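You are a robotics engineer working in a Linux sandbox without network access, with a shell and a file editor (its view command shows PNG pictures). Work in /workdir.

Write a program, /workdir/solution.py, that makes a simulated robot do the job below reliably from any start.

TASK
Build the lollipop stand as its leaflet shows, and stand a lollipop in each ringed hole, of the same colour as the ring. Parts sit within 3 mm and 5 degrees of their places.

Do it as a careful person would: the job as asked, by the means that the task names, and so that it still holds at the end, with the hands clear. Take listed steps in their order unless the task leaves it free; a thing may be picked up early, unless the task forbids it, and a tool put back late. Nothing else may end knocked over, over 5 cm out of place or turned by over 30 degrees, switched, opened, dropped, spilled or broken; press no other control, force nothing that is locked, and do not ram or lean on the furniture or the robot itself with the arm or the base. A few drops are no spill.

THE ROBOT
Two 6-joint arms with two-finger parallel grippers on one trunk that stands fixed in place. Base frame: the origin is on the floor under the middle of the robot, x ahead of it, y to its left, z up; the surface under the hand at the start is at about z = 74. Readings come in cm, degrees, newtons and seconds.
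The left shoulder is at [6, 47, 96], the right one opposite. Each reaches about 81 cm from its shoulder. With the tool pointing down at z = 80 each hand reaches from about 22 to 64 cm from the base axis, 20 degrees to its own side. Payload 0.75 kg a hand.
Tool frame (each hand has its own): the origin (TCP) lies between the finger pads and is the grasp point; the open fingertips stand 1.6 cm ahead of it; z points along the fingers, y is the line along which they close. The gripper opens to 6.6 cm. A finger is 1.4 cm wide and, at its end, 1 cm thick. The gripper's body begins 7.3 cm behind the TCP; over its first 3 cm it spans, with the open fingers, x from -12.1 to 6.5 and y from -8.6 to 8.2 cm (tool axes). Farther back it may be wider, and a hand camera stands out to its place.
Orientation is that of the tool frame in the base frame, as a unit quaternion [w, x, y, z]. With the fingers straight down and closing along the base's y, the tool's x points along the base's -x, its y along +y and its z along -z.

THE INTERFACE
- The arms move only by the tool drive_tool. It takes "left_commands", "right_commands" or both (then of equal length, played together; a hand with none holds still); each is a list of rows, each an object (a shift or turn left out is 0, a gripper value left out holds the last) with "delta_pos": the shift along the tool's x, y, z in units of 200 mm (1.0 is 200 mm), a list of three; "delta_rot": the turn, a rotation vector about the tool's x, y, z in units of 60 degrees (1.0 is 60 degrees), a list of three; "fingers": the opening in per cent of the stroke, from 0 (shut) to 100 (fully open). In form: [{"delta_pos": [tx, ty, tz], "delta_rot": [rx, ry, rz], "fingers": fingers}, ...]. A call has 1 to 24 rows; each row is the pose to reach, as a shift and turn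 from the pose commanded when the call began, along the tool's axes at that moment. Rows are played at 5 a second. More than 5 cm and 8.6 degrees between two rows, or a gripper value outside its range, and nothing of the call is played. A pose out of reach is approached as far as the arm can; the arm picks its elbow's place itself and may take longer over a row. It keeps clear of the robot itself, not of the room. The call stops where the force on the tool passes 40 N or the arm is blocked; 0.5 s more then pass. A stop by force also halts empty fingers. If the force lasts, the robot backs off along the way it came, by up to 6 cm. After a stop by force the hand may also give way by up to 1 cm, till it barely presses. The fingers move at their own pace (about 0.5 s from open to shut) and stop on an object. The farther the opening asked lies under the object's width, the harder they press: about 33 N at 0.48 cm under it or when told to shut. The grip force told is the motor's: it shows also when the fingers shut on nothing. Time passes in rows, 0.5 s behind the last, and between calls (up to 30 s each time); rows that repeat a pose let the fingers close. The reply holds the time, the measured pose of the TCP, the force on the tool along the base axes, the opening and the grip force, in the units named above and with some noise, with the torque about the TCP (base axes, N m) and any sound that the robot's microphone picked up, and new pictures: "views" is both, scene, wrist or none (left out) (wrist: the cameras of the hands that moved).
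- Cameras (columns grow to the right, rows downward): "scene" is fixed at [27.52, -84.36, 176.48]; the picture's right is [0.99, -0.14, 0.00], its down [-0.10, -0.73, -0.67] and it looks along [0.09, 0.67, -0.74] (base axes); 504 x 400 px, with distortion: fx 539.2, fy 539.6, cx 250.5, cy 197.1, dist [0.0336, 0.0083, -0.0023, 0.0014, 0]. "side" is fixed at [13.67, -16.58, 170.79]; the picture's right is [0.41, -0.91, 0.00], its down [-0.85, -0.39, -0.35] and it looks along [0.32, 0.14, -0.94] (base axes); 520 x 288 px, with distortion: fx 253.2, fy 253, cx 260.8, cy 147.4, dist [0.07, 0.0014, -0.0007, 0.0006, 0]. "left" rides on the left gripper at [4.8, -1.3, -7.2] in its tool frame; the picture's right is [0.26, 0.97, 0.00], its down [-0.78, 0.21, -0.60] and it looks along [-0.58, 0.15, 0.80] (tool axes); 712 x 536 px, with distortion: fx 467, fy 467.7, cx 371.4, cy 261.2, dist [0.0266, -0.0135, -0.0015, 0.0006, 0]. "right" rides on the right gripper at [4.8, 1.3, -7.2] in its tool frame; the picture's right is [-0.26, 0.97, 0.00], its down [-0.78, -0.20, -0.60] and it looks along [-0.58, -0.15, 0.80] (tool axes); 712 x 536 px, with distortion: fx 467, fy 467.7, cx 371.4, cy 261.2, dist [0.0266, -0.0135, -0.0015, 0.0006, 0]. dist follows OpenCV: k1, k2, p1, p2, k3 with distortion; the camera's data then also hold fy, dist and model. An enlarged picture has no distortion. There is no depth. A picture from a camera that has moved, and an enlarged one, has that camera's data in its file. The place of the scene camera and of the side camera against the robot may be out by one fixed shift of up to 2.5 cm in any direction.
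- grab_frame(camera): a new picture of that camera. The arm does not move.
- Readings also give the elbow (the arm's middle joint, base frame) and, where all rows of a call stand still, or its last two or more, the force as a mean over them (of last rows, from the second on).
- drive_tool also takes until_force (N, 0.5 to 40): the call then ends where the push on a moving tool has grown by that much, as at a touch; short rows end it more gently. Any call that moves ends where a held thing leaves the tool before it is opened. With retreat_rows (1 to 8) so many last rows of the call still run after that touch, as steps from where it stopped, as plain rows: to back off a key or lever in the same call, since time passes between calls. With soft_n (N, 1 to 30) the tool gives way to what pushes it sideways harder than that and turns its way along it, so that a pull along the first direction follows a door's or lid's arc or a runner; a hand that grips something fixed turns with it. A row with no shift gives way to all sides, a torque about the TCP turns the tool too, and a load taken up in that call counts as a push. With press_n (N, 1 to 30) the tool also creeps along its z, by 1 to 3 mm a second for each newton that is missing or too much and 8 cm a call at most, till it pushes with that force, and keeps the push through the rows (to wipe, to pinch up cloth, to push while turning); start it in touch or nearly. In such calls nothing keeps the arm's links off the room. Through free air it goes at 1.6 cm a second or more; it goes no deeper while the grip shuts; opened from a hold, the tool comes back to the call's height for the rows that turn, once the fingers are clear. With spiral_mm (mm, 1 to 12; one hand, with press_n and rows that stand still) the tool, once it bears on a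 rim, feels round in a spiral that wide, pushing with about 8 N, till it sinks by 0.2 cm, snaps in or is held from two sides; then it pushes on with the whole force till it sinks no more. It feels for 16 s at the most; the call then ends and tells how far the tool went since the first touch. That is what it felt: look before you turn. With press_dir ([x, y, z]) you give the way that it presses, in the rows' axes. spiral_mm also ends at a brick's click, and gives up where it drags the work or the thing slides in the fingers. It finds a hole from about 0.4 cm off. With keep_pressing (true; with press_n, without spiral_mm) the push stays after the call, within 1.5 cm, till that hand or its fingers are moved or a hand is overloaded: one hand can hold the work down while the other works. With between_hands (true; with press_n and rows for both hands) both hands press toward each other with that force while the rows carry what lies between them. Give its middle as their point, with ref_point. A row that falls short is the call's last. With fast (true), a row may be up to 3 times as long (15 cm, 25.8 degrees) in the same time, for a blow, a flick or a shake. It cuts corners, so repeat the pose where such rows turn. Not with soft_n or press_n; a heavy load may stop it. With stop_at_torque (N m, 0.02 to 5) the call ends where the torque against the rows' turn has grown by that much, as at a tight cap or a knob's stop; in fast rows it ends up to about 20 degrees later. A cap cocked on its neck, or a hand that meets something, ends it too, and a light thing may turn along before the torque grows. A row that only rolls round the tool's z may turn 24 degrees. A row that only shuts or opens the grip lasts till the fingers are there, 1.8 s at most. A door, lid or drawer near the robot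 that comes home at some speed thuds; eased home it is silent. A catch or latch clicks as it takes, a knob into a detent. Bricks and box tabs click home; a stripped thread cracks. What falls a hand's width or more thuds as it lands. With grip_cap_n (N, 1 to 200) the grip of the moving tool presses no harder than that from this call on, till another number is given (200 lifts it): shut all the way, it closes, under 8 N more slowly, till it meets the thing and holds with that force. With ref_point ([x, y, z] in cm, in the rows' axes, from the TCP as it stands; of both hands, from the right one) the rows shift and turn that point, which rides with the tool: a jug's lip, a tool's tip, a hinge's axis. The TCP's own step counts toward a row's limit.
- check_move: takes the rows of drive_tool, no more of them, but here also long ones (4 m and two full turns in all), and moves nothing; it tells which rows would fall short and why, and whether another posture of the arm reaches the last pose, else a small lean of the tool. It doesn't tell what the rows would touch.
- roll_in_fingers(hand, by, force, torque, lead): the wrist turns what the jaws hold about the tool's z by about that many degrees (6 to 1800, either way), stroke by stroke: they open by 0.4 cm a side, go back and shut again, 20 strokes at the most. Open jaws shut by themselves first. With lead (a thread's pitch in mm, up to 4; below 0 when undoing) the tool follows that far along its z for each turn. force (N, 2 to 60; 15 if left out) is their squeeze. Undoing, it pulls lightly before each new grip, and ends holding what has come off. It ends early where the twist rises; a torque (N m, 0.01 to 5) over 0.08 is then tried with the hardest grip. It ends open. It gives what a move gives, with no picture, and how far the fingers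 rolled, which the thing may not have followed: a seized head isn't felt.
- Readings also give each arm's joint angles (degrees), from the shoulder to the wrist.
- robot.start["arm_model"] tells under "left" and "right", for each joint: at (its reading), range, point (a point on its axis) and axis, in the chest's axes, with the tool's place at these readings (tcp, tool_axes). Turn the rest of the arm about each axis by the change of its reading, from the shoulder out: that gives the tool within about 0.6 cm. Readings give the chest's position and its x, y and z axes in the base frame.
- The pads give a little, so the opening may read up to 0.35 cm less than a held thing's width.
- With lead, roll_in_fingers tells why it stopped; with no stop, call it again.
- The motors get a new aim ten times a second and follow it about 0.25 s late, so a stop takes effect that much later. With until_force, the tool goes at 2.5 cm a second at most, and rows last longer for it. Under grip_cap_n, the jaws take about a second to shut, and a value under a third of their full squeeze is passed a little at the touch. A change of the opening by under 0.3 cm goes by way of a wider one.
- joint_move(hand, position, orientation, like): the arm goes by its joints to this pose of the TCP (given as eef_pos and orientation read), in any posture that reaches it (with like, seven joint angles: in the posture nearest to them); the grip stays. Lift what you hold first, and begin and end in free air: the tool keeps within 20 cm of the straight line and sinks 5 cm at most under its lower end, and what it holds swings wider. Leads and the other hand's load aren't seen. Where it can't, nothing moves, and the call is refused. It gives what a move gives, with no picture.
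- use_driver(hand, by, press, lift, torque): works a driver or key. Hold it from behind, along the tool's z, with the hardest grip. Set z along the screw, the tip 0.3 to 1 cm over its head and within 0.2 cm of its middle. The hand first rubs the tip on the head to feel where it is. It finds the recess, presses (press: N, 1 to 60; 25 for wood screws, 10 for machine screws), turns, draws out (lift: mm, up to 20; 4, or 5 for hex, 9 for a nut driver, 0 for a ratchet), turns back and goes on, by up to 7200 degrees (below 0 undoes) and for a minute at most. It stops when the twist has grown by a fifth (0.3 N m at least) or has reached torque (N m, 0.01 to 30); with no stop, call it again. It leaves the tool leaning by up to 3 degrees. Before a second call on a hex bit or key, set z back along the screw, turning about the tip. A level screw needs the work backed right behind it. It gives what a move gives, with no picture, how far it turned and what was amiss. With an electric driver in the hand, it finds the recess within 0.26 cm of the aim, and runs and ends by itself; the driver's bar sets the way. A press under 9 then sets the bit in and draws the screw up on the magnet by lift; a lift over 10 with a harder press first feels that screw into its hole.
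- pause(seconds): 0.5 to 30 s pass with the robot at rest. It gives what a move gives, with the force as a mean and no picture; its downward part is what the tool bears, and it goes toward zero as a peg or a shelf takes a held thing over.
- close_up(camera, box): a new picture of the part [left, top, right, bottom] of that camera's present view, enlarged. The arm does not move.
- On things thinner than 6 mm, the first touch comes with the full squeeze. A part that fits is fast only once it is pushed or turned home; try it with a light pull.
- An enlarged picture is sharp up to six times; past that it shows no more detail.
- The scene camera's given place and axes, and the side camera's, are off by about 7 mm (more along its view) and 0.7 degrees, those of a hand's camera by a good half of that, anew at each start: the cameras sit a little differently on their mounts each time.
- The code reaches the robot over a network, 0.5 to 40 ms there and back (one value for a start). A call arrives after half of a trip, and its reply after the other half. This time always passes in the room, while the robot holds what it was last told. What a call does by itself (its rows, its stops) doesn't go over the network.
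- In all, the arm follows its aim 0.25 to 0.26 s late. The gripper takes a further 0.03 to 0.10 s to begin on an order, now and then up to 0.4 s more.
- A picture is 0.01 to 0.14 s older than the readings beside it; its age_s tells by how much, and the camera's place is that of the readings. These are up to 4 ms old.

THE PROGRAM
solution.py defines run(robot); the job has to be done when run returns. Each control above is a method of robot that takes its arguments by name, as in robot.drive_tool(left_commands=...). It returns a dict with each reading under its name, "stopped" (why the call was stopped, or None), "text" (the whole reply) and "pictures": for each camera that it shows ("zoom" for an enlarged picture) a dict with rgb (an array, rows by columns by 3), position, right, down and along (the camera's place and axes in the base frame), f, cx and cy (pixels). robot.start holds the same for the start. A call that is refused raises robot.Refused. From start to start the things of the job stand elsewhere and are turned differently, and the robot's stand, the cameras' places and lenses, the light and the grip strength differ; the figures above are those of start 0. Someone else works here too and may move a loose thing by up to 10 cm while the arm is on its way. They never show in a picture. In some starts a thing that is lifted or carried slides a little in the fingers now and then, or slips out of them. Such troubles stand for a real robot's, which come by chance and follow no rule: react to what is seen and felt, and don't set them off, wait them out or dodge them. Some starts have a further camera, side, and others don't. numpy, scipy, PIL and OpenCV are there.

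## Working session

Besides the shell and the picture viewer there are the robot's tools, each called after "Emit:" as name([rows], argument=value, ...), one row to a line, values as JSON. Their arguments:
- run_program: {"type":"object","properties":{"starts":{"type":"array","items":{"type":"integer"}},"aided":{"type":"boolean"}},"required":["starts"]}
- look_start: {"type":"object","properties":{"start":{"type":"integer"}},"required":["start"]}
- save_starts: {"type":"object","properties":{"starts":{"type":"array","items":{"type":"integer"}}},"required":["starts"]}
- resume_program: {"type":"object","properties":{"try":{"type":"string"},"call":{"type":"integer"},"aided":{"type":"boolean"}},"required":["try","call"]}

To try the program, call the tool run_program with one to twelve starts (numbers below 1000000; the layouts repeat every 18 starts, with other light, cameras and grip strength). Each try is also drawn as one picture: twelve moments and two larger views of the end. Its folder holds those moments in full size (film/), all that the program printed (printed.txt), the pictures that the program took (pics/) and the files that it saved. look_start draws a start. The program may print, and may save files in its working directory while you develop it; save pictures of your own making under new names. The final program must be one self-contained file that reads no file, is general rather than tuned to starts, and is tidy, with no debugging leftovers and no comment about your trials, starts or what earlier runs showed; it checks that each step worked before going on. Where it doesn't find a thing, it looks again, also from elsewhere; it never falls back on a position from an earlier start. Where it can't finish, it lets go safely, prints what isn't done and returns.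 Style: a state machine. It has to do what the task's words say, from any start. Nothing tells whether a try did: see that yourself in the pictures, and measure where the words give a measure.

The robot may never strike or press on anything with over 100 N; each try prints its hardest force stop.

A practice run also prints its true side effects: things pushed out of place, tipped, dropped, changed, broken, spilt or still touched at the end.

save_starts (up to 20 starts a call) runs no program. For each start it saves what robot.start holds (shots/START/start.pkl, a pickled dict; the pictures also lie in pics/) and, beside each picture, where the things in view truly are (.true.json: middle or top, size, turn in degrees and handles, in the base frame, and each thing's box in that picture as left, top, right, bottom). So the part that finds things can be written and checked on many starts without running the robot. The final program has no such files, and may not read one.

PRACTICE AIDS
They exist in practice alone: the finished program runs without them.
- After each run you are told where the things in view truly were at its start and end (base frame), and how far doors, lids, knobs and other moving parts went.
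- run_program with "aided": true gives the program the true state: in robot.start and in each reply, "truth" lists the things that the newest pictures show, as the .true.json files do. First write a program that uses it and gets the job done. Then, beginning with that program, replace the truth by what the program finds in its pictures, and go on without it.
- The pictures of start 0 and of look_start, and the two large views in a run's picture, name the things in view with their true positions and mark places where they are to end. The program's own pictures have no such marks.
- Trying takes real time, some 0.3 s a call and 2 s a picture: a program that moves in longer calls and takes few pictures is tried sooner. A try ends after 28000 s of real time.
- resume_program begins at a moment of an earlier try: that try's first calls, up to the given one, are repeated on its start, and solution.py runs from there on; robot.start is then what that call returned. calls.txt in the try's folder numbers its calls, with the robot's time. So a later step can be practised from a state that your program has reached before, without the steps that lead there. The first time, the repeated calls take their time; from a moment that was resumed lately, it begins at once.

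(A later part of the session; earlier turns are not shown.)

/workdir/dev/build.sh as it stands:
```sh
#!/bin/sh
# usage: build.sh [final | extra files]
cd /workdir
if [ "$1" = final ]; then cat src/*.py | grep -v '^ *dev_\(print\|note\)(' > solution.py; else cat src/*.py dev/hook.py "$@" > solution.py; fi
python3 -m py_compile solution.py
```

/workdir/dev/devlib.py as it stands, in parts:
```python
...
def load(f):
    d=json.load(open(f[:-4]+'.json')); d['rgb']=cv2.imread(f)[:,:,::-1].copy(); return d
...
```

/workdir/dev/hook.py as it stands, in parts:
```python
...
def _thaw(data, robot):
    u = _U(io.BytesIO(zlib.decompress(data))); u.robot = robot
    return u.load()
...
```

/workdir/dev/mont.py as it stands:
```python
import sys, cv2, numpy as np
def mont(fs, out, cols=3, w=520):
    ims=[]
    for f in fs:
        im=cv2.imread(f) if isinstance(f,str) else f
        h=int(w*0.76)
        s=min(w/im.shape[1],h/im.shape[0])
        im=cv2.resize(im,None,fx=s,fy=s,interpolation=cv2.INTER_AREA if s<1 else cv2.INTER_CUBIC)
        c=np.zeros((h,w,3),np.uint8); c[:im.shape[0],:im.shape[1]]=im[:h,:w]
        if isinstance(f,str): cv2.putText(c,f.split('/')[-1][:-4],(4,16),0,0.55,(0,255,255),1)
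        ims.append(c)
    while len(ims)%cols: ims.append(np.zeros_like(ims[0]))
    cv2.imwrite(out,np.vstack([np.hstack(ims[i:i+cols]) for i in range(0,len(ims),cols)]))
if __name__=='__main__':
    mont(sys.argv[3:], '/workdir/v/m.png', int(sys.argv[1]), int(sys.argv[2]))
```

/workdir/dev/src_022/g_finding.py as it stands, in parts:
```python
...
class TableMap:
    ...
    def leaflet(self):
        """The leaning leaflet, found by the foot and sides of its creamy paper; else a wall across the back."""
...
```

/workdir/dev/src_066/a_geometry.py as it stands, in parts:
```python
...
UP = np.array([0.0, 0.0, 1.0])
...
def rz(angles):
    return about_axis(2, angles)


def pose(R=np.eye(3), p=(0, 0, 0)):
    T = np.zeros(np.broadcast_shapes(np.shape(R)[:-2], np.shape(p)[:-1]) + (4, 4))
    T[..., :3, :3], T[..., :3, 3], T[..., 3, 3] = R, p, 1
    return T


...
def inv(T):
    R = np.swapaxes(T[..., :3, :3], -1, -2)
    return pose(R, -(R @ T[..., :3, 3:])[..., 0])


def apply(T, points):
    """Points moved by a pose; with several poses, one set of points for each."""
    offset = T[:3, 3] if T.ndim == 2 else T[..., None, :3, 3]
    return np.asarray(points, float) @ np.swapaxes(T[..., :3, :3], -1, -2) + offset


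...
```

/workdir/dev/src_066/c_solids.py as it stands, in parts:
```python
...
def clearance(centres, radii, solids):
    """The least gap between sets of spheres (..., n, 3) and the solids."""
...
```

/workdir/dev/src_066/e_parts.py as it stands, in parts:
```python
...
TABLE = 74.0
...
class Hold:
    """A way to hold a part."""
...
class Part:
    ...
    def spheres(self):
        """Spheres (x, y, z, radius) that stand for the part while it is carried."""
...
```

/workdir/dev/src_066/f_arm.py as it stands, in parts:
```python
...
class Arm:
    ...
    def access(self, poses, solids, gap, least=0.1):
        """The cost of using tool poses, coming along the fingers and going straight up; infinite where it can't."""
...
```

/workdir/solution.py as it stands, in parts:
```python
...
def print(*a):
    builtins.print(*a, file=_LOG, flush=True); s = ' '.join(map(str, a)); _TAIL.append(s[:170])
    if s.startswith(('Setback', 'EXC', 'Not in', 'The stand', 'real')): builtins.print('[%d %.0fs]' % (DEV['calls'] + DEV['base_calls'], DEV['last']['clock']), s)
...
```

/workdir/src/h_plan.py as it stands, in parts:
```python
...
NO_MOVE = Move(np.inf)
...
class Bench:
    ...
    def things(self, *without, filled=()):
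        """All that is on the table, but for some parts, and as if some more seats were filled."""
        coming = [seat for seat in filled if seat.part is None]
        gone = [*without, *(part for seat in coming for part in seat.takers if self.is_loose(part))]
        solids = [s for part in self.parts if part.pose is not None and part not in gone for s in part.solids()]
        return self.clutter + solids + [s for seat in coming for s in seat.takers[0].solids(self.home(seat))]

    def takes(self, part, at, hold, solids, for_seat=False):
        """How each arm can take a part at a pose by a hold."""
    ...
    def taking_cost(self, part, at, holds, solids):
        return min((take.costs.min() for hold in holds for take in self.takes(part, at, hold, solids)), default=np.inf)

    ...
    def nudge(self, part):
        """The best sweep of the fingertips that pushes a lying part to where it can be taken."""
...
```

```bash
cd /workdir; grep -v "^     " runs/072_start333/log.txt | cut -c1-200 | sed -n 1,150p | grep -n "blue\|Setback\|red" | head -30; grep -n -B22 -A6 "slipped" runs/072_start333/log.txt | cut -c1-200 | head -60; sed -n 215,226p runs/072_start333/calls.txt | cut -c1-260
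```

```text
6:    shelf [31.  -2.9 75.9]; sign [ 39.1 -24.5  76.4]; post [ 30.7 -19.6  79.6]; post [ 29.7 -26.5  79.5]; pink [53.2  4.3 75.5]; blue [34.3 16.1 75.4]; purple [56.2 20.1 75.5]; orange [42.6 36.5 75.4]
14:[51 142s] approach ('blue lollipop', 'left', 11.3, array([50.08, 35.51]), 'h3')
32:[88 232s] approach ('red lollipop', 'right', 9.7, array([ 50.52, -16.98]), 'h0')
78:[214 523s] approach ('blue lollipop', 'left', 0.5, 'seat', 'h0')
82:Setback: the left arm stopped (stopped in row 12 (left hand): the held thing left the tool; the commanded pose is now the measured one).
86:    blue [53.3 -0.6 75.4]; purple [60.4 42.9 75.3]; orange [42.6 36.5 75.3]; green [30.1 33.3 75.4]; yellow [62.3 32.6 75.3]; red [ 50.7 -16.8  75.4]; brown [38.6 20.2 81.9]
96:Setback: no part that is next in turn can be reached.
100:    blue [53.4 -0.6 75.4]; orange [42.6 36.5 75.4]; green [30.1 33.3 75.3]; yellow [62.3 32.5 75.3]; red [ 50.8 -16.8  75.4]; brown [38.7 20.2 81.8]
102:Setback: no part that is next in turn can be reached.
106:    blue [53.4 -0.6 75.4]; orange [42.6 36.5 75.3]; green [30.1 33.3 75.3]; yellow [62.3 32.6 75.3]; red [ 50.8 -16.8  75.4]; brown [38.6 20.3 81.9]
108:Setback: no part that is next in turn can be reached.
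112:    blue [53.4 -0.6 75.4]; orange [42.7 36.5 75.3]; green [30.1 33.3 75.3]; yellow [62.3 32.6 75.3]; red [ 50.8 -16.8  75.4]; brown [38.7 20.2 81.8]
114:Setback: no part that is next in turn can be reached.
118:    blue [53.3 -0.6 75.4]; orange [42.7 36.5 75.3]; green [30.1 33.3 75.4]; yellow [62.4 32.6 75.3]; red [ 50.7 -16.8  75.5]; brown [38.7 20.2 81.8]
120:Setback: no part that is next in turn can be reached.
124:    blue [53.3 -0.6 75.4]; orange [42.6 36.5 75.3]; green [30.1 33.4 75.4]; yellow [62.3 32.6 75.3]; red [ 50.7 -16.8  75.4]; brown [38.6 20.3 81.9]
126:Setback: no part that is next in turn can be reached.
130:    blue [53.3 -0.6 75.4]; orange [42.6 36.5 75.3]; green [30.1 33.3 75.3]; yellow [62.3 32.6 75.3]; red [ 50.8 -16.8  75.4]; brown [38.7 20.2 81.9]
132:Setback: no part that is next in turn can be reached.
136:    blue [53.4 -0.6 75.4]; orange [42.7 36.5 75.3]; green [30.1 33.3 75.4]; yellow [62.3 32.6 75.3]; red [ 50.8 -16.8  75.5]; brown [38.6 20.2 81.8]
138:Setback: no part that is next in turn can be reached.
215 528.7 s drive_tool
216 532.8 s drive_tool
217 534.1 s drive_tool
218 536.3 s drive_tool
219 537.4 s drive_tool
220 539.0 s drive_tool
221 544.6 s drive_tool
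222 547.5 s drive_tool
223 548.6 s drive_tool
224 552.8 s drive_tool
225 553.6 s joint_move
226 554.5 s drive_tool
```

```bash
cd /workdir; cat > dev/t93.py <<'E'
from devlib import *
import builtins
os.chdir('/tmp'); exec(compile(open('/workdir/dev/hook.py').read(),'hook','exec'))
P=builtins.print
S=pickle.load(open('/workdir/runs/072_start333/states.pkl','rb'))
k,name,data=[s for s in S if s[1]=='choose' and s[0]==284][0]
job,_=_thaw(data,None); b=job.bench
p=[l for l in b.lollipops if l.colour=='blue'][0]
red=[l for l in b.lollipops if l.colour=='red'][0]
P('leaflet foot', apply(inv(b.base.pose)@b.table.leaflet.frame,(-15,0,-15.5)))
solids=b.solids(p,red)
# where can shut fingertips reach the table at all?
R=Rotation.random(6000,np.random.default_rng(0)).as_matrix(); R=R[R[:,2,2]<-0.3]
for x in (8,10,12,14):
    row=[]
    for y in range(-14,15,2):
        tip=apply(b.base.pose,(x,y,0)); tip[2]=TABLE+1.0
        tools=pose(R,tip-1.1*R[:,:,2])
        c=[np.isfinite(a.access(tools,solids,0)).sum() for a in b.arms]
        row.append('%3d/%-3d'%tuple(c))
    P(x,' '.join(row))
E
cd dev; time python3 t93.py
```

```text
leaflet foot [16.5  -0.5  -2.69]
8 108/0    65/0    28/0     7/0     0/0     0/0     0/0     0/0     0/0     0/0     0/0     0/3     0/7     0/22    0/6  
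10  79/0    39/0    16/0     3/0     0/0     0/0     0/0     0/0     0/0     0/0     0/0     0/1     0/6     0/20    0/3  
12  60/0    16/0     1/0     1/0     0/0     0/0     0/0     0/0     0/0     0/0     0/0     0/1     0/0     0/9     0/2  
14  40/0    16/0     0/0     0/0     0/0     0/0     0/0     0/0     0/0     0/0     0/0     0/0     0/1     0/10    0/20 
real	0m4.012s
user	0m4.041s
sys	0m0.136s
```

```bash
cd /workdir; for d in $(ls -d runs/0[4-7]*); do f=$d/printed.txt; [ -f $d/log.txt ] && f=$d/log.txt; if grep -q "left the tool\|slipped out" $f 2>/dev/null; then echo "$(basename $d) | $(grep -B12 -m1 'left the tool\|slipped out' $f | grep '^\[' | tail -1 | cut -c1-70) | $(grep -B30 -m1 'left the tool\|slipped out' $f | grep ' approach ' | tail -1 | cut -c1-90) | $(grep -h 'Not in place\|is built' $d/printed.txt $f | tail -1 | cut -c1-70)"; fi; done; ls -d runs/0[4-7]* | wc -l
```

```text
042_start160 | [110 284s] carry  | [103 266s] approach ('shelf', 'right', 0.9, 'seat', 'h0') | 
045_start174 | [109 267s] carry  | [102 247s] approach ('shelf', 'left', 1.3, 'seat', 'h0') | 
052_start12 | [110 275s] grasp  | [107 264s] approach ('post', 'right', 10.7, array([ 30.48, -24.85]), 'h2') | 
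052_start16 | [194 518s] recover  | [187 491s] approach ('shelf', 'right', 1.2, 'seat', 'h0') | 
054_start195 | [64 168s] carry  | [59 155s] approach ('post', 'right', 0.6, 'seat', 'h0') | 
054_start196 | [131 345s] carry  | [124 317s] approach ('shelf', 'right', 1.0, 'seat', 'h0') | The stand is built and filled.
058_start138 | [109 258s] grasp  | [106 249s] approach ('shelf', 'left', 1.4, 'seat', 'h0') | The stand is built and filled.
058_start142 | [189 454s] grasp  | [185 442s] approach ('purple lollipop', 'right', 0.5, 'seat', 'h0') | The stand is built and filled.
059_start206 |  |  | The stand is built and filled.
059_start209 |  |  | Not in place: orange lollipop.
060_start209 | [53 144s] carry  | [46 125s] approach ('orange lollipop', 'right', 8.2, array([ 34.42, -30.03]), 'h0') | 
066_start269 | [157 400s] grasp  | [153 388s] approach ('shelf', 'right', 1.2, 'seat', 'h0') | The stand is built and filled.
068_start273 |  |  | The stand is built and filled.
071_start304 |  |  | The stand is built and filled.
071_start305 |  |  | The stand is built and filled.
072_start317 | [316 782s] carry  | [310 768s] approach ('green lollipop', 'left', 0.9, 'seat', 'h0') | The stand is built and filled.
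072_start333 | [220 539s] carry  | [214 523s] approach ('blue lollipop', 'left', 0.5, 'seat', 'h0') | 
072_start351 | [248 613s] carry  | [243 603s] approach ('blue lollipop', 'left', 0.6, 'seat', 'h0') | The stand is built and filled.
182
```

```bash
cd /workdir; cat > dev/t94.py <<'E'
from devlib import *
import builtins
os.chdir('/tmp'); exec(compile(open('/workdir/dev/hook.py').read(),'hook','exec'))
P=builtins.print
S=pickle.load(open('/workdir/runs/072_start333/states.pkl','rb'))
k,name,data=[s for s in S if s[1]=='choose' and s[0]==284][0]
job,_=_thaw(data,None); b=job.bench
p=[l for l in b.lollipops if l.colour=='blue'][0]
for h in (Hold([(0,0,-6.5)],0.38,1.4,2.5,4,1.1,(0,-8,8,-16,16),False),Hold([(0,0,-6.5)],0.38,2.6,4,46,1.1,(0,-10,10),False),Hold([(0,0,-6.8)],0.38,2.0,4,46,1.1,(0,-10,10,-20,20),False)):
    P([(t.arm.name,len(t.costs),round(t.costs.min(),1)) for t in b.takes(p,p.pose,h,b.solids(p))])
# coverage over random poses behind the stand
red=[l for l in b.lollipops if l.colour=='red'][0]; red.pose=None
rng=np.random.default_rng(1)
new=Hold([(0,0,-6.6)],0.38,2.2,5,46,1.1,(0,-10,10,-20,20),False)
n=0;tally=[]
while n<60:
    x,y,a=rng.uniform(7,16),rng.uniform(-20,20),rng.uniform(0,360)
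    at=pose(rz(a),apply(b.base.pose,(x,y,0))*[1,1,0]+TABLE*UP)@p.resting
    sp=p.spheres()
    if clearance(apply(at,sp[:,:3]),sp[:,3],b.things(p))<0: continue
    n+=1; p.pose=at
    s=b.solids(p)
    old=np.isfinite(b.taking_cost(p,at,p.holds,s)); nw=old or np.isfinite(b.taking_cost(p,at,[new],s)); nu=nw or b.nudge(p)<NO_MOVE
    tip=apply(inv(b.base.pose)@at,(0,0,-7.5))
    P('%5.1f %5.1f tip %5.1f %5.1f'%(x,y,tip[0],tip[1]),int(old),int(nw),int(nu)); tally.append((old,nw,nu))
P(np.mean(tally,0))
E
cd dev; time python3 t94.py | sort -k2 -n
```

```text
  9.5 -19.7 tip   4.9 -25.6 1 1 1
 15.1 -19.3 tip  12.8 -12.3 1 1 1
  7.6 -17.9 tip   9.4 -10.7 1 1 1
 10.3 -17.7 tip   5.5 -23.3 1 1 1
  7.2 -17.4 tip  14.4 -19.1 1 1 1
  7.4 -17.3 tip  13.9 -13.7 1 1 1
  8.7 -16.7 tip  13.2 -22.6 1 1 1
  9.6 -16.1 tip   9.1 -23.5 1 1 1
 11.6 -15.4 tip   6.3 -20.5 1 1 1
 14.6 -15.0 tip  13.8 -22.4 1 1 1
 13.3 -14.9 tip   8.0  -9.6 1 1 1
  7.4 -13.0 tip  10.1  -6.1 1 1 1
 13.2 -12.9 tip   7.4  -8.3 1 1 1
 14.5 -12.9 tip   9.3 -18.1 1 1 1
  7.3 -12.5 tip   3.9 -19.1 1 1 1
  7.8 -11.6 tip  15.2 -12.0 1 1 1
  8.1 -11.1 tip   1.3 -13.9 1 1 1
 12.6 -10.0 tip   6.6  -5.6 1 1 1
  7.7  -9.7 tip   8.2 -17.1 1 1 1
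 12.4  -9.6 tip  11.8  -2.2 1 1 1
  8.8  -9.5 tip   8.8 -16.9 1 1 1
 12.8  -8.8 tip  11.0 -16.0 1 1 1
  9.4  -8.7 tip  12.7 -15.3 1 1 1
 13.8  -7.5 tip   9.1  -1.8 0 0 0
 15.5  -7.5 tip   9.0  -4.0 0 0 0
  8.1  -5.6 tip  14.3  -1.5 0 0 0
 12.7  -4.8 tip   9.3 -11.3 1 1 1
  7.9  -4.3 tip  12.8   1.3 0 0 0
  8.7  -4.3 tip   9.6   3.1 0 0 0
 14.4  -3.6 tip   7.4  -5.8 0 0 0
 15.0  -3.2 tip  14.4   4.2 0 0 0
 15.1  -3.1 tip   8.7  -7.0 0 0 0
 13.1  -2.4 tip   6.8   1.4 0 0 0
 13.7  -2.3 tip  15.7   4.9 0 0 0
  8.0  -1.4 tip  14.3   2.6 0 0 0
 14.3  -1.3 tip  13.3   6.0 0 0 0
[]
[]
[]
  8.4   0.4 tip  13.0   6.2 0 0 0
 11.6   0.4 tip  11.7  -7.0 0 0 0
[0.52 0.52 0.53]
 15.2   0.6 tip  12.8   7.6 0 0 0
 14.0   1.2 tip   8.3  -3.6 0 0 0
 10.1   1.7 tip  12.6   8.7 0 0 0
 13.4   2.3 tip   6.9   5.8 0 0 0
  8.9   2.5 tip  10.1  -4.8 0 0 0
  9.4   3.1 tip  11.9  -3.9 0 0 0
  8.5   4.6 tip  15.7   6.3 0 0 0
  9.4   5.1 tip  11.8  -2.0 0 0 0
  8.9   5.6 tip  11.4  -1.4 0 0 0
  7.6   5.7 tip  12.0  -0.3 0 0 0
 15.5   6.0 tip   9.1   2.2 0 0 0
 13.5   6.2 tip   6.8   9.3 0 0 0
 14.1   7.0 tip   7.6  10.6 0 0 0
 10.9   7.4 tip  15.0  13.5 1 1 1
 13.4   8.9 tip  15.8   1.9 1 1 1
 14.8   9.3 tip   8.8   4.9 0 0 0
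 15.6  11.9 tip  12.0   5.4 0 0 1
 11.3  12.0 tip   6.6   6.2 1 1 1
 12.5  12.2 tip   7.3   6.9 1 1 1
 12.3  13.6 tip  11.1   6.3 1 1 1
 14.4  15.4 tip  10.4   9.2 1 1 1
 14.3  17.0 tip  10.5  10.6 1 1 1
real	0m24.258s
user	0m24.260s
sys	0m0.156s
```

```bash
cd /workdir; dev/build.sh final; awk 'length>120' solution.py; grep -n "dev_\|DEV" solution.py; wc -l solution.py; python3 -m pyflakes solution.py 2>/dev/null; python3 -c "import solution"; grep -n "open(\|pickle\|print(" solution.py; diff solution.py dev/final_068.py; cp solution.py dev/final_073.py; cp -r src dev/src_073
```

```text
2507 solution.py
1977:                print(f'Setback: {setback}.')
2500:        print('Not in place: ' + ', '.join(empty) + '.' if empty else 'The stand is built and filled.')
2502:            print(f'The sign still leans by {abs(self.leans[-1]):.0f} degrees.')
1895,1907d1894
<     def pinched(self, move):
<         """The other lollipops whose sticks the fingers might catch as they shut on something thin."""
<         fingers = hand_spheres(move.hold.width)
<         centres = apply(move.part.pose @ inv(move.held), fingers[:, :3])
<         return [part for part in filter(self.is_at_hand, self.lollipops) if part is not move.part
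<                 and move.hold.width < 1 and clearance(centres, fingers[:, 3], part.solids()) < 0.6]
< 
<     def sparing(self, move, stand):
<         """The move itself, or first one that lays aside a lollipop which it might pinch."""
<         pinched = self.pinched(move)
<         asides = (self.staged(part, seat, stand) for seat in self.seats for part in seat.takers if part in pinched)
<         return next((aside for aside in asides if aside < NO_MOVE and not self.pinched(aside)), move)
< 
1923c1910
<         return next((self.sparing(move, stand) for move in moves() if move < NO_MOVE), NO_MOVE)
---
>         return next((move for move in moves() if move < NO_MOVE), NO_MOVE)
```

Emit:
run_program(starts=[360,361,362,363,364,365,366,367,368,369], aided=false)

```text
start 360: the program ran to its end; ended at 797 s after 320 calls; force stops 0; side effects: none; picture: runs/073_start360/film.png
truly, at the start (base frame, cm): stand post middle [49.1, -21.3, 79.5], turned -83.0 degrees; stand post middle [49.9, -28.3, 79.5], turned -83.0 degrees; stand shelf middle [37.3, -27.2, 74.9], turned -76.0 degrees; lollipop sign middle [58.7, -23.7, 80.7], turned -83.0 degrees; purple lollipop middle [50.0, 28.0, 74.9], turned -96.0 degrees; blue lollipop middle [36.4, 24.6, 74.9], turned -91.0 degrees; pink lollipop middle [66.7, 29.2, 74.9], turned -139.0 degrees; red lollipop middle [37.8, 27.6, 74.9], turned 121.0 degrees; yellow lollipop middle [66.1, 21.8, 74.9], turned -108.0 degrees; green lollipop middle [54.9, 34.6, 74.9], turned -76.0 degrees; orange lollipop middle [31.9, 11.4, 74.9], turned 176.0 degrees; stand base middle [46.8, -3.5, 75.3], turned -90.0 degrees; brown lollipop middle [43.4, 14.7, 78.8], turned -129.0 degrees; parts holder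 middle [54.0, -24.3, 75.0], turned -83.0 degrees; green toffee middle [38.5, -42.5, 75.2], turned -89.0 degrees; lollipop holder middle [46.8, 18.0, 75.0], turned -90.0 degrees
truly, at the end (base frame, cm): stand post middle [50.3, 5.1, 80.1], turned 24.0 degrees; stand post middle [50.3, -12.1, 80.1], turned 68.0 degrees; stand shelf middle [50.3, -3.5, 84.5], turned -90.0 degrees; lollipop sign middle [51.6, -3.4, 90.1], turned -90.0 degrees; purple lollipop middle [49.4, 1.8, 88.4], turned 87.0 degrees; blue lollipop middle [49.7, -3.8, 88.4], turned 82.0 degrees; pink lollipop middle [49.5, -8.1, 88.4], turned 69.0 degrees; red lollipop middle [42.9, 4.1, 79.2], turned 89.0 degrees; yellow lollipop middle [43.1, -1.0, 79.2], turned 51.0 degrees; green lollipop middle [43.0, -5.8, 79.2], turned -46.0 degrees; orange lollipop middle [43.2, -11.0, 79.2], turned 117.0 degrees; green toffee middle [37.1, -53.1, 75.2], turned 77.0 degrees; purple toffee middle [37.0, -48.0, 75.2], turned 172.0 degrees; folded orange t-shirt middle [47.0, 44.8, 77.1], turned -88.0 degrees; green toffee middle [38.5, -58.1, 75.2], turned -106.0 degrees; green toffee middle [44.5, -48.7, 75.2], turned -96.0 degrees
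The stand is built and filled.

start 361: the program ran to its end; ended at 803 s after 328 calls; force stops 0; side effects: none; picture: runs/073_start361/film.png
truly, at the start (base frame, cm): stand post middle [36.7, -20.5, 79.5], turned -76.0 degrees; stand post middle [38.4, -27.3, 79.5], turned -76.0 degrees; stand shelf middle [35.2, -0.7, 74.9], turned -89.0 degrees; lollipop sign middle [46.5, -21.7, 80.7], turned -76.0 degrees; purple lollipop middle [57.9, -11.2, 74.9], turned -27.0 degrees; blue lollipop middle [38.0, 32.1, 74.9], turned -123.0 degrees; pink lollipop middle [49.8, 33.8, 74.9], turned -108.0 degrees; red lollipop middle [64.0, 30.9, 74.9], turned -22.0 degrees; yellow lollipop middle [55.3, 13.6, 74.9], turned 75.0 degrees; green lollipop middle [32.4, 14.5, 74.9], turned -135.0 degrees; orange lollipop middle [32.8, 22.9, 76.0], turned -88.0 degrees; brown lollipop middle [43.4, 19.7, 78.8], turned -129.0 degrees; parts holder middle [41.9, -22.8, 75.0], turned -76.0 degrees; lollipop holder middle [46.8, 23.0, 75.0], turned -90.0 degrees; stand base middle [46.8, 1.5, 75.3], turned -90.0 degrees; green toffee middle [38.5, -37.5, 75.2], turned -89.0 degrees
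truly, at the end (base frame, cm): stand post middle [50.3, 10.1, 80.1], turned 17.0 degrees; stand post middle [50.3, -7.1, 80.1], turned -36.0 degrees; stand shelf middle [50.3, 1.5, 84.5], turned -90.0 degrees; lollipop sign middle [51.5, 1.6, 90.1], turned -90.0 degrees; purple lollipop middle [49.3, 6.5, 88.4], turned 95.0 degrees; blue lollipop middle [49.6, 1.2, 88.4], turned 89.0 degrees; pink lollipop middle [49.8, -3.5, 88.4], turned 94.0 degrees; red lollipop middle [43.1, 9.0, 79.2], turned -42.0 degrees; yellow lollipop middle [43.3, 4.0, 79.2], turned 60.0 degrees; green lollipop middle [42.9, -0.9, 79.2], turned 57.0 degrees; orange lollipop middle [42.9, -6.0, 79.2], turned -120.0 degrees; folded orange t-shirt middle [47.0, 49.5, 77.1], turned -89.0 degrees; green toffee middle [37.1, -48.1, 75.2], turned 77.0 degrees; green toffee middle [38.5, -53.1, 75.2], turned -106.0 degrees; purple toffee middle [36.5, -57.7, 75.2], turned 168.0 degrees; purple toffee middle [37.0, -43.0, 75.2], turned 172.0 degrees
The stand is built and filled.

start 362: the program ran to its end; ended at 886 s after 356 calls; force stops 0; side effects: none; picture: runs/073_start362/film.png
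truly, at the start (base frame, cm): stand post middle [48.7, -29.6, 79.5], turned -94.0 degrees; stand post middle [48.1, -36.5, 79.5], turned -94.0 degrees; stand shelf middle [34.3, -15.3, 74.9], turned 89.0 degrees; lollipop sign middle [57.6, -33.8, 80.7], turned -94.0 degrees; purple lollipop middle [28.7, 18.9, 74.7], turned 70.0 degrees; blue lollipop middle [46.6, 23.1, 74.9], turned -115.0 degrees; pink lollipop middle [60.7, 13.5, 74.9], turned 175.0 degrees; red lollipop middle [65.6, 23.5, 74.9], turned 12.0 degrees; yellow lollipop middle [33.5, 24.5, 74.9], turned 87.0 degrees; green lollipop middle [59.5, -2.8, 74.9], turned -148.0 degrees; orange lollipop middle [30.8, 5.9, 74.9], turned 178.0 degrees; brown lollipop middle [43.4, 9.7, 78.8], turned -129.0 degrees; lollipop holder middle [46.8, 13.0, 75.0], turned -90.0 degrees; stand base middle [46.8, -8.5, 75.3], turned -90.0 degrees; folded orange t-shirt middle [47.0, 39.5, 77.1], turned -89.0 degrees; folded orange t-shirt middle [47.3, 39.9, 75.0], turned -91.0 degrees
truly, at the end (base frame, cm): stand post middle [50.3, 0.1, 80.1], turned 12.0 degrees; stand post middle [50.3, -17.1, 80.1], turned 166.0 degrees; stand shelf middle [50.3, -8.5, 84.5], turned -90.0 degrees; lollipop sign middle [51.7, -8.6, 90.1], turned -90.0 degrees; purple lollipop middle [49.3, -3.3, 88.4], turned 75.0 degrees; blue lollipop middle [49.5, -8.8, 88.4], turned 89.0 degrees; pink lollipop middle [49.2, -13.7, 88.4], turned 148.0 degrees; red lollipop middle [42.8, -1.0, 79.2], turned 93.0 degrees; yellow lollipop middle [43.2, -6.1, 79.2], turned 38.0 degrees; green lollipop middle [43.2, -11.0, 79.2], turned 61.0 degrees; orange lollipop middle [43.3, -15.9, 79.2], turned 52.0 degrees; purple toffee middle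 [37.0, -53.0, 75.2], turned 172.0 degrees; green toffee middle [38.5, -47.5, 75.2], turned -89.0 degrees; folded orange t-shirt middle [47.0, 39.5, 77.1], turned -89.0 degrees; green toffee middle [37.1, -58.1, 75.2], turned 77.0 degrees; green toffee middle [44.5, -53.7, 75.2], turned -96.0 degrees
The stand is built and filled.

start 363: the program ran to its end; ended at 801 s after 318 calls; force stops 0; side effects: none; picture: runs/073_start363/film.png
truly, at the start (base frame, cm): stand post middle [44.5, -22.8, 79.5], turned -105.0 degrees; stand post middle [42.7, -29.5, 79.5], turned -105.0 degrees; stand shelf middle [29.3, -3.5, 74.9], turned -90.0 degrees; lollipop sign middle [52.5, -28.5, 80.7], turned -105.0 degrees; purple lollipop middle [51.9, 8.7, 74.9], turned -78.0 degrees; blue lollipop middle [28.5, 11.7, 74.9], turned 60.0 degrees; pink lollipop middle [47.4, 25.9, 74.9], turned 111.0 degrees; red lollipop middle [38.4, 21.3, 78.8], turned -176.0 degrees; yellow lollipop middle [37.9, 26.6, 74.9], turned -96.0 degrees; green lollipop middle [54.3, 0.6, 74.9], turned -53.0 degrees; orange lollipop middle [30.3, -22.4, 74.9], turned 117.0 degrees; brown lollipop middle [38.4, 14.7, 78.8], turned -129.0 degrees; parts holder middle [47.9, -27.3, 75.0], turned -105.0 degrees; stand base middle [41.8, -3.5, 75.3], turned -90.0 degrees; lollipop holder middle [41.8, 18.0, 75.0], turned -90.0 degrees; green toffee middle [33.5, -42.5, 75.2], turned -89.0 degrees
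truly, at the end (base frame, cm): stand post middle [45.3, 5.1, 80.1], turned -1.0 degrees; stand post middle [45.3, -12.1, 80.1], turned 86.0 degrees; stand shelf middle [45.2, -3.5, 84.5], turned -90.0 degrees; lollipop sign middle [46.5, -3.4, 90.1], turned -90.0 degrees; purple lollipop middle [44.1, 1.6, 88.4], turned -158.0 degrees; blue lollipop middle [44.1, -3.4, 88.4], turned 84.0 degrees; pink lollipop middle [44.4, -8.8, 88.4], turned 80.0 degrees; red lollipop middle [38.1, 4.2, 79.2], turned -166.0 degrees; yellow lollipop middle [38.2, -0.9, 79.2], turned 52.0 degrees; green lollipop middle [38.2, -6.2, 79.2], turned 48.0 degrees; orange lollipop middle [38.3, -11.0, 79.2], turned 48.0 degrees; folded orange t-shirt middle [42.0, 44.5, 77.1], turned -89.0 degrees; green toffee middle [39.5, -48.7, 75.2], turned -96.0 degrees; purple toffee middle [39.9, -53.9, 75.2], turned 134.0 degrees; purple toffee middle [32.0, -48.0, 75.2], turned 172.0 degrees; green toffee middle [32.1, -53.1, 75.2], turned 77.0 degrees
The stand is built and filled.

start 364: the program ran to its end; ended at 935 s after 364 calls; force stops 0; side effects: none; picture: runs/073_start364/film.png
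truly, at the start (base frame, cm): stand post middle [36.5, -21.8, 79.5], turned -114.0 degrees; stand post middle [33.6, -28.2, 79.5], turned -114.0 degrees; stand shelf middle [28.8, -5.0, 74.9], turned -99.0 degrees; lollipop sign middle [43.5, -28.8, 80.7], turned -114.0 degrees; purple lollipop middle [56.8, 26.5, 74.9], turned 39.0 degrees; blue lollipop middle [34.9, 27.2, 74.9], turned -75.0 degrees; pink lollipop middle [44.2, 10.7, 76.0], turned 150.0 degrees; red lollipop middle [48.9, 27.3, 74.9], turned -122.0 degrees; yellow lollipop middle [32.0, 21.4, 78.8], turned -99.0 degrees; green lollipop middle [53.4, -12.6, 74.9], turned 30.0 degrees; orange lollipop middle [54.5, 8.9, 74.9], turned -40.0 degrees; brown lollipop middle [38.4, 14.7, 78.8], turned -129.0 degrees; stand base middle [41.8, -3.5, 75.3], turned -90.0 degrees; parts holder middle [39.2, -26.8, 75.0], turned -114.0 degrees; lollipop holder middle [41.8, 18.0, 75.0], turned -90.0 degrees; lollipop leaflet middle [68.2, -3.5, 87.3], turned -90.0 degrees
truly, at the end (base frame, cm): stand post middle [45.3, 5.1, 80.1], turned 25.0 degrees; stand post middle [45.3, -12.1, 80.1], turned 17.0 degrees; stand shelf middle [45.3, -3.5, 84.5], turned -90.0 degrees; lollipop sign middle [47.0, -3.4, 90.1], turned -90.0 degrees; purple lollipop middle [44.1, 1.5, 88.4], turned 89.0 degrees; blue lollipop middle [44.9, -3.4, 88.4], turned 93.0 degrees; pink lollipop middle [44.9, -8.5, 88.4], turned 107.0 degrees; red lollipop middle [38.0, 4.2, 79.2], turned 45.0 degrees; yellow lollipop middle [37.9, -1.0, 79.2], turned -72.0 degrees; green lollipop middle [38.3, -6.0, 79.2], turned 41.0 degrees; orange lollipop middle [38.0, -10.8, 79.2], turned 47.0 degrees; folded orange t-shirt middle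 [42.0, 44.5, 77.1], turned -89.0 degrees; low sweet bin middle [40.8, -56.0, 76.5], turned -90.0 degrees; green toffee middle [33.5, -58.1, 75.2], turned -106.0 degrees; green toffee middle [41.8, -58.8, 75.2], turned 93.0 degrees; folded orange t-shirt middle [42.3, 44.9, 75.0], turned -91.0 degrees
The stand is built and filled.

start 365: the program ran to its end; ended at 870 s after 349 calls; force stops 0; side effects: none; picture: runs/073_start365/film.png
truly, at the start (base frame, cm): stand post middle [38.3, -19.1, 79.5], turned -95.0 degrees; stand post middle [37.6, -26.1, 79.5], turned -95.0 degrees; stand shelf middle [35.0, 1.1, 74.9], turned -99.0 degrees; lollipop sign middle [47.1, -23.5, 80.7], turned -95.0 degrees; purple lollipop middle [50.8, 16.2, 74.9], turned 81.0 degrees; blue lollipop middle [30.7, 31.0, 74.9], turned -133.0 degrees; pink lollipop middle [53.9, 30.9, 74.9], turned -106.0 degrees; red lollipop middle [63.8, 30.6, 74.9], turned 79.0 degrees; yellow lollipop middle [59.7, 8.2, 74.9], turned -172.0 degrees; green lollipop middle [57.4, -0.8, 74.9], turned -146.0 degrees; orange lollipop middle [42.8, 32.1, 74.9], turned -126.0 degrees; brown lollipop middle [43.4, 19.7, 78.8], turned -129.0 degrees; lollipop holder middle [46.8, 23.0, 75.0], turned -90.0 degrees; stand base middle [46.8, 1.5, 75.3], turned -90.0 degrees; parts holder middle [42.4, -23.1, 75.0], turned -95.0 degrees; folded orange t-shirt middle [47.0, 49.5, 77.1], turned -89.0 degrees
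truly, at the end (base frame, cm): stand post middle [50.3, 10.1, 80.1], turned 16.0 degrees; stand post middle [50.3, -7.1, 80.1], turned 104.0 degrees; stand shelf middle [50.3, 1.5, 84.5], turned -90.0 degrees; lollipop sign middle [52.0, 1.5, 90.1], turned -90.0 degrees; purple lollipop middle [49.1, 6.6, 88.4], turned 128.0 degrees; blue lollipop middle [49.2, 1.6, 88.4], turned 87.0 degrees; pink lollipop middle [49.4, -3.9, 88.4], turned 79.0 degrees; red lollipop middle [43.3, 8.9, 79.2], turned 60.0 degrees; yellow lollipop middle [43.2, 3.9, 79.2], turned 89.0 degrees; green lollipop middle [43.2, -0.9, 79.2], turned 64.0 degrees; orange lollipop middle [43.0, -6.1, 79.2], turned 59.0 degrees; folded orange t-shirt middle [47.0, 49.5, 77.1], turned -89.0 degrees; green toffee middle [38.5, -53.1, 75.2], turned -106.0 degrees; green toffee middle [37.1, -48.1, 75.2], turned 77.0 degrees; purple toffee middle [44.9, -48.9, 75.2], turned 134.0 degrees; purple toffee middle [37.0, -43.0, 75.2], turned 172.0 degrees
The stand is built and filled.

start 366: the program ran to its end; ended at 793 s after 326 calls; force stops 0; side effects: none; picture: runs/073_start366/film.png
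truly, at the start (base frame, cm): stand post middle [37.5, -21.8, 79.5], turned -68.0 degrees; stand post middle [40.1, -28.3, 79.5], turned -68.0 degrees; stand shelf middle [36.1, 2.7, 74.9], turned -94.0 degrees; lollipop sign middle [47.4, -21.6, 80.7], turned -68.0 degrees; purple lollipop middle [55.0, 32.7, 74.9], turned 165.0 degrees; blue lollipop middle [36.2, 34.6, 74.9], turned -96.0 degrees; pink lollipop middle [60.1, 14.7, 75.3], turned -57.0 degrees; red lollipop middle [57.9, 0.8, 74.9], turned 97.0 degrees; yellow lollipop middle [46.3, 33.2, 74.9], turned 58.0 degrees; green lollipop middle [65.7, 31.7, 74.9], turned -125.0 degrees; orange lollipop middle [30.6, 28.1, 74.9], turned -32.0 degrees; stand base middle [46.8, 1.5, 75.3], turned -90.0 degrees; brown lollipop middle [43.4, 19.7, 78.8], turned -129.0 degrees; parts holder middle [43.0, -23.4, 75.0], turned -68.0 degrees; folded orange t-shirt middle [47.0, 49.5, 77.1], turned -89.0 degrees; lollipop holder middle [46.8, 23.0, 75.0], turned -90.0 degrees
truly, at the end (base frame, cm): stand post middle [50.3, 10.1, 80.1], turned 41.0 degrees; stand post middle [50.3, -7.1, 80.1], turned 101.0 degrees; stand shelf middle [50.3, 1.5, 84.5], turned -90.0 degrees; lollipop sign middle [51.6, 1.6, 90.1], turned -90.0 degrees; purple lollipop middle [49.1, 6.5, 88.4], turned 127.0 degrees; blue lollipop middle [49.3, 1.7, 88.4], turned 90.0 degrees; pink lollipop middle [49.2, -3.3, 88.4], turned 80.0 degrees; red lollipop middle [43.0, 9.0, 79.2], turned 174.0 degrees; yellow lollipop middle [43.3, 3.8, 79.2], turned 62.0 degrees; green lollipop middle [43.3, -1.1, 79.2], turned 63.0 degrees; orange lollipop middle [43.2, -6.1, 79.2], turned 28.0 degrees; folded orange t-shirt middle [47.0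, 49.5, 77.1], turned -89.0 degrees; green toffee middle [37.1, -48.1, 75.2], turned 77.0 degrees; green toffee middle [38.5, -53.1, 75.2], turned -106.0 degrees; purple toffee middle [36.5, -57.7, 75.2], turned 168.0 degrees; purple toffee middle [37.0, -43.0, 75.2], turned 172.0 degrees
The stand is built and filled.

start 367: the program ran to its end; ended at 788 s after 312 calls; force stops 0; side effects: none; picture: runs/073_start367/film.png
truly, at the start (base frame, cm): stand post middle [48.4, -19.7, 79.5], turned -95.0 degrees; stand post middle [47.8, -26.7, 79.5], turned -95.0 degrees; stand shelf middle [33.9, -14.3, 74.9], turned 107.0 degrees; lollipop sign middle [57.3, -24.0, 80.7], turned -95.0 degrees; purple lollipop middle [67.3, 34.2, 74.9], turned 94.0 degrees; blue lollipop middle [32.8, 33.9, 74.9], turned -38.0 degrees; pink lollipop middle [33.8, 9.8, 74.9], turned -63.0 degrees; red lollipop middle [32.6, 22.4, 74.9], turned -152.0 degrees; yellow lollipop middle [43.3, 34.2, 74.9], turned 94.0 degrees; green lollipop middle [59.5, -8.5, 74.9], turned -142.0 degrees; orange lollipop middle [60.8, 32.6, 74.9], turned -70.0 degrees; brown lollipop middle [43.4, 19.7, 78.8], turned -129.0 degrees; stand base middle [46.8, 1.5, 75.3], turned -90.0 degrees; lollipop holder middle [46.8, 23.0, 75.0], turned -90.0 degrees; folded orange t-shirt middle [47.0, 49.5, 77.1], turned -89.0 degrees; parts holder middle [52.6, -23.6, 75.0], turned -95.0 degrees
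truly, at the end (base frame, cm): stand post middle [50.3, 10.1, 80.1], turned -15.0 degrees; stand post middle [50.3, -7.1, 80.1], turned -35.0 degrees; stand shelf middle [50.3, 1.5, 84.5], turned -90.0 degrees; lollipop sign middle [52.0, 1.4, 90.1], turned -90.0 degrees; purple lollipop middle [49.3, 6.8, 88.4], turned -144.0 degrees; blue lollipop middle [49.8, 1.8, 88.4], turned 64.0 degrees; pink lollipop middle [49.9, -3.5, 88.4], turned 95.0 degrees; red lollipop middle [43.3, 9.1, 79.2], turned 90.0 degrees; yellow lollipop middle [43.0, 4.1, 79.2], turned 60.0 degrees; green lollipop middle [43.3, -1.0, 79.2], turned 57.0 degrees; orange lollipop middle [42.9, -6.1, 79.2], turned 57.0 degrees; folded orange t-shirt middle [47.0, 49.5, 77.1], turned -89.0 degrees; green toffee middle [37.1, -48.1, 75.2], turned 77.0 degrees; green toffee middle [38.5, -53.1, 75.2], turned -106.0 degrees; purple toffee middle [36.5, -57.7, 75.2], turned 168.0 degrees; purple toffee middle [37.0, -43.0, 75.2], turned 172.0 degrees
The stand is built and filled.

start 368: the program ran to its end; ended at 845 s after 332 calls; force stops 0; side effects: none; picture: runs/073_start368/film.png
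truly, at the start (base frame, cm): stand post middle [36.4, -28.6, 79.5], turned -89.0 degrees; stand post middle [36.6, -35.5, 79.5], turned -89.0 degrees; stand shelf middle [33.6, -5.4, 74.9], turned -93.0 degrees; lollipop sign middle [45.8, -31.9, 80.7], turned -89.0 degrees; purple lollipop middle [55.2, -27.9, 74.9], turned -127.0 degrees; blue lollipop middle [62.8, 19.4, 74.9], turned 166.0 degrees; pink lollipop middle [58.3, 1.0, 74.9], turned -14.0 degrees; red lollipop middle [33.0, 16.2, 74.9], turned -28.0 degrees; yellow lollipop middle [32.6, 24.1, 74.9], turned 141.0 degrees; green lollipop middle [39.2, 23.9, 74.9], turned 121.0 degrees; orange lollipop middle [55.9, 26.2, 74.9], turned -5.0 degrees; brown lollipop middle [43.4, 9.7, 78.8], turned -129.0 degrees; parts holder middle [41.0, -32.0, 75.0], turned -89.0 degrees; lollipop holder middle [46.8, 13.0, 75.0], turned -90.0 degrees; stand base middle [46.8, -8.5, 75.3], turned -90.0 degrees; green toffee middle [38.5, -47.5, 75.2], turned -89.0 degrees
truly, at the end (base frame, cm): stand post middle [50.3, 0.1, 80.1], turned 63.0 degrees; stand post middle [50.3, -17.1, 80.1], turned 61.0 degrees; stand shelf middle [50.3, -8.5, 84.5], turned -90.0 degrees; lollipop sign middle [52.0, -8.4, 90.1], turned -90.0 degrees; purple lollipop middle [49.4, -3.5, 88.4], turned 89.0 degrees; blue lollipop middle [49.2, -8.7, 88.4], turned 93.0 degrees; pink lollipop middle [49.2, -13.5, 88.4], turned 87.0 degrees; red lollipop middle [43.3, -0.9, 79.2], turned 58.0 degrees; yellow lollipop middle [43.2, -6.1, 79.2], turned 61.0 degrees; green lollipop middle [43.2, -11.1, 79.2], turned 48.0 degrees; orange lollipop middle [43.3, -16.0, 79.2], turned 68.0 degrees; purple toffee middle [37.0, -53.0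, 75.2], turned 172.0 degrees; green toffee middle [38.5, -47.5, 75.2], turned -89.0 degrees; green toffee middle [37.1, -58.1, 75.2], turned 77.0 degrees; green toffee middle [44.5, -53.7, 75.2], turned -96.0 degrees; purple toffee middle [46.4, -49.0, 75.2], turned -11.0 degrees
The stand is built and filled.

start 369: the program ran to its end; ended at 934 s after 370 calls; force stops 0; side effects: none; picture: runs/073_start369/film.png
truly, at the start (base frame, cm): stand post middle [30.0, -20.0, 79.5], turned -99.0 degrees; stand post middle [28.9, -26.9, 79.5], turned -99.0 degrees; stand shelf middle [30.4, -3.3, 74.9], turned -93.0 degrees; lollipop sign middle [38.6, -24.9, 80.7], turned -99.0 degrees; purple lollipop middle [55.2, 16.6, 74.9], turned 169.0 degrees; blue lollipop middle [30.9, 15.8, 74.9], turned 88.0 degrees; pink lollipop middle [53.6, 6.5, 74.9], turned -20.0 degrees; red lollipop middle [53.2, -3.2, 74.9], turned -130.0 degrees; yellow lollipop middle [59.4, 33.1, 74.9], turned 67.0 degrees; green lollipop middle [51.2, 10.2, 74.9], turned 154.0 degrees; orange lollipop middle [39.5, 36.4, 74.9], turned -91.0 degrees; brown lollipop middle [38.4, 19.7, 78.8], turned -129.0 degrees; lollipop holder middle [41.8, 23.0, 75.0], turned -90.0 degrees; folded orange t-shirt middle [42.0, 49.5, 77.1], turned -89.0 degrees; stand base middle [41.8, 1.5, 75.3], turned -90.0 degrees; folded orange t-shirt middle [42.3, 49.9, 75.0], turned -91.0 degrees
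truly, at the end (base frame, cm): stand post middle [45.3, 10.1, 80.1], turned 51.0 degrees; stand post middle [45.3, -7.1, 80.1], turned 2.0 degrees; stand shelf middle [45.3, 1.5, 84.5], turned -90.0 degrees; lollipop sign middle [46.6, 1.6, 90.1], turned -90.0 degrees; purple lollipop middle [44.5, 6.9, 88.4], turned 91.0 degrees; blue lollipop middle [44.4, 1.2, 88.4], turned 89.0 degrees; pink lollipop middle [44.2, -3.6, 88.4], turned 112.0 degrees; red lollipop middle [38.2, 8.9, 79.2], turned 60.0 degrees; yellow lollipop middle [38.0, 4.2, 79.2], turned 69.0 degrees; green lollipop middle [38.3, -1.2, 79.2], turned 31.0 degrees; orange lollipop middle [38.2, -6.1, 79.2], turned -94.0 degrees; folded orange t-shirt middle [42.0, 49.5, 77.1], turned -89.0 degrees; folded orange t-shirt middle [42.3, 49.9, 75.0], turned -91.0 degrees; low sweet bin middle [40.8, -51.0, 76.5], turned -90.0 degrees; green toffee middle [39.5, -43.7, 75.2], turned -96.0 degrees; purple toffee middle [32.0, -43.0, 75.2], turned 172.0 degrees
The stand is built and filled.
```

```bash
cd /workdir; ls runs/073_start360 runs/073_start360/film; python3 - <<'E'
from PIL import Image
im=Image.open('runs/073_start360/film.png'); print(im.size)
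E
for s in $(seq 360 369); do echo "$s: $(cat runs/073_start$s/printed.txt | tr '\n' ' ')"; cmp -s runs/073_start$s/solution.py solution.py || echo differs; done
```

```text
runs/073_start360:
calls.txt
film
film.png
pics
printed.txt
solution.py

runs/073_start360/film:
00_0s.png
01_28s.png
02_64s.png
03_89s.png
04_132s.png
05_177s.png
06_253s.png
07_323s.png
08_412s.png
09_512s.png
10_704s.png
11_797s.png
(1280, 1000)
360: The stand is built and filled. 
361: The stand is built and filled. 
362: The stand is built and filled. 
363: The stand is built and filled. 
364: The stand is built and filled. 
365: The stand is built and filled. 
366: The stand is built and filled. 
367: The stand is built and filled. 
368: The stand is built and filled. 
369: The stand is built and filled. 
```

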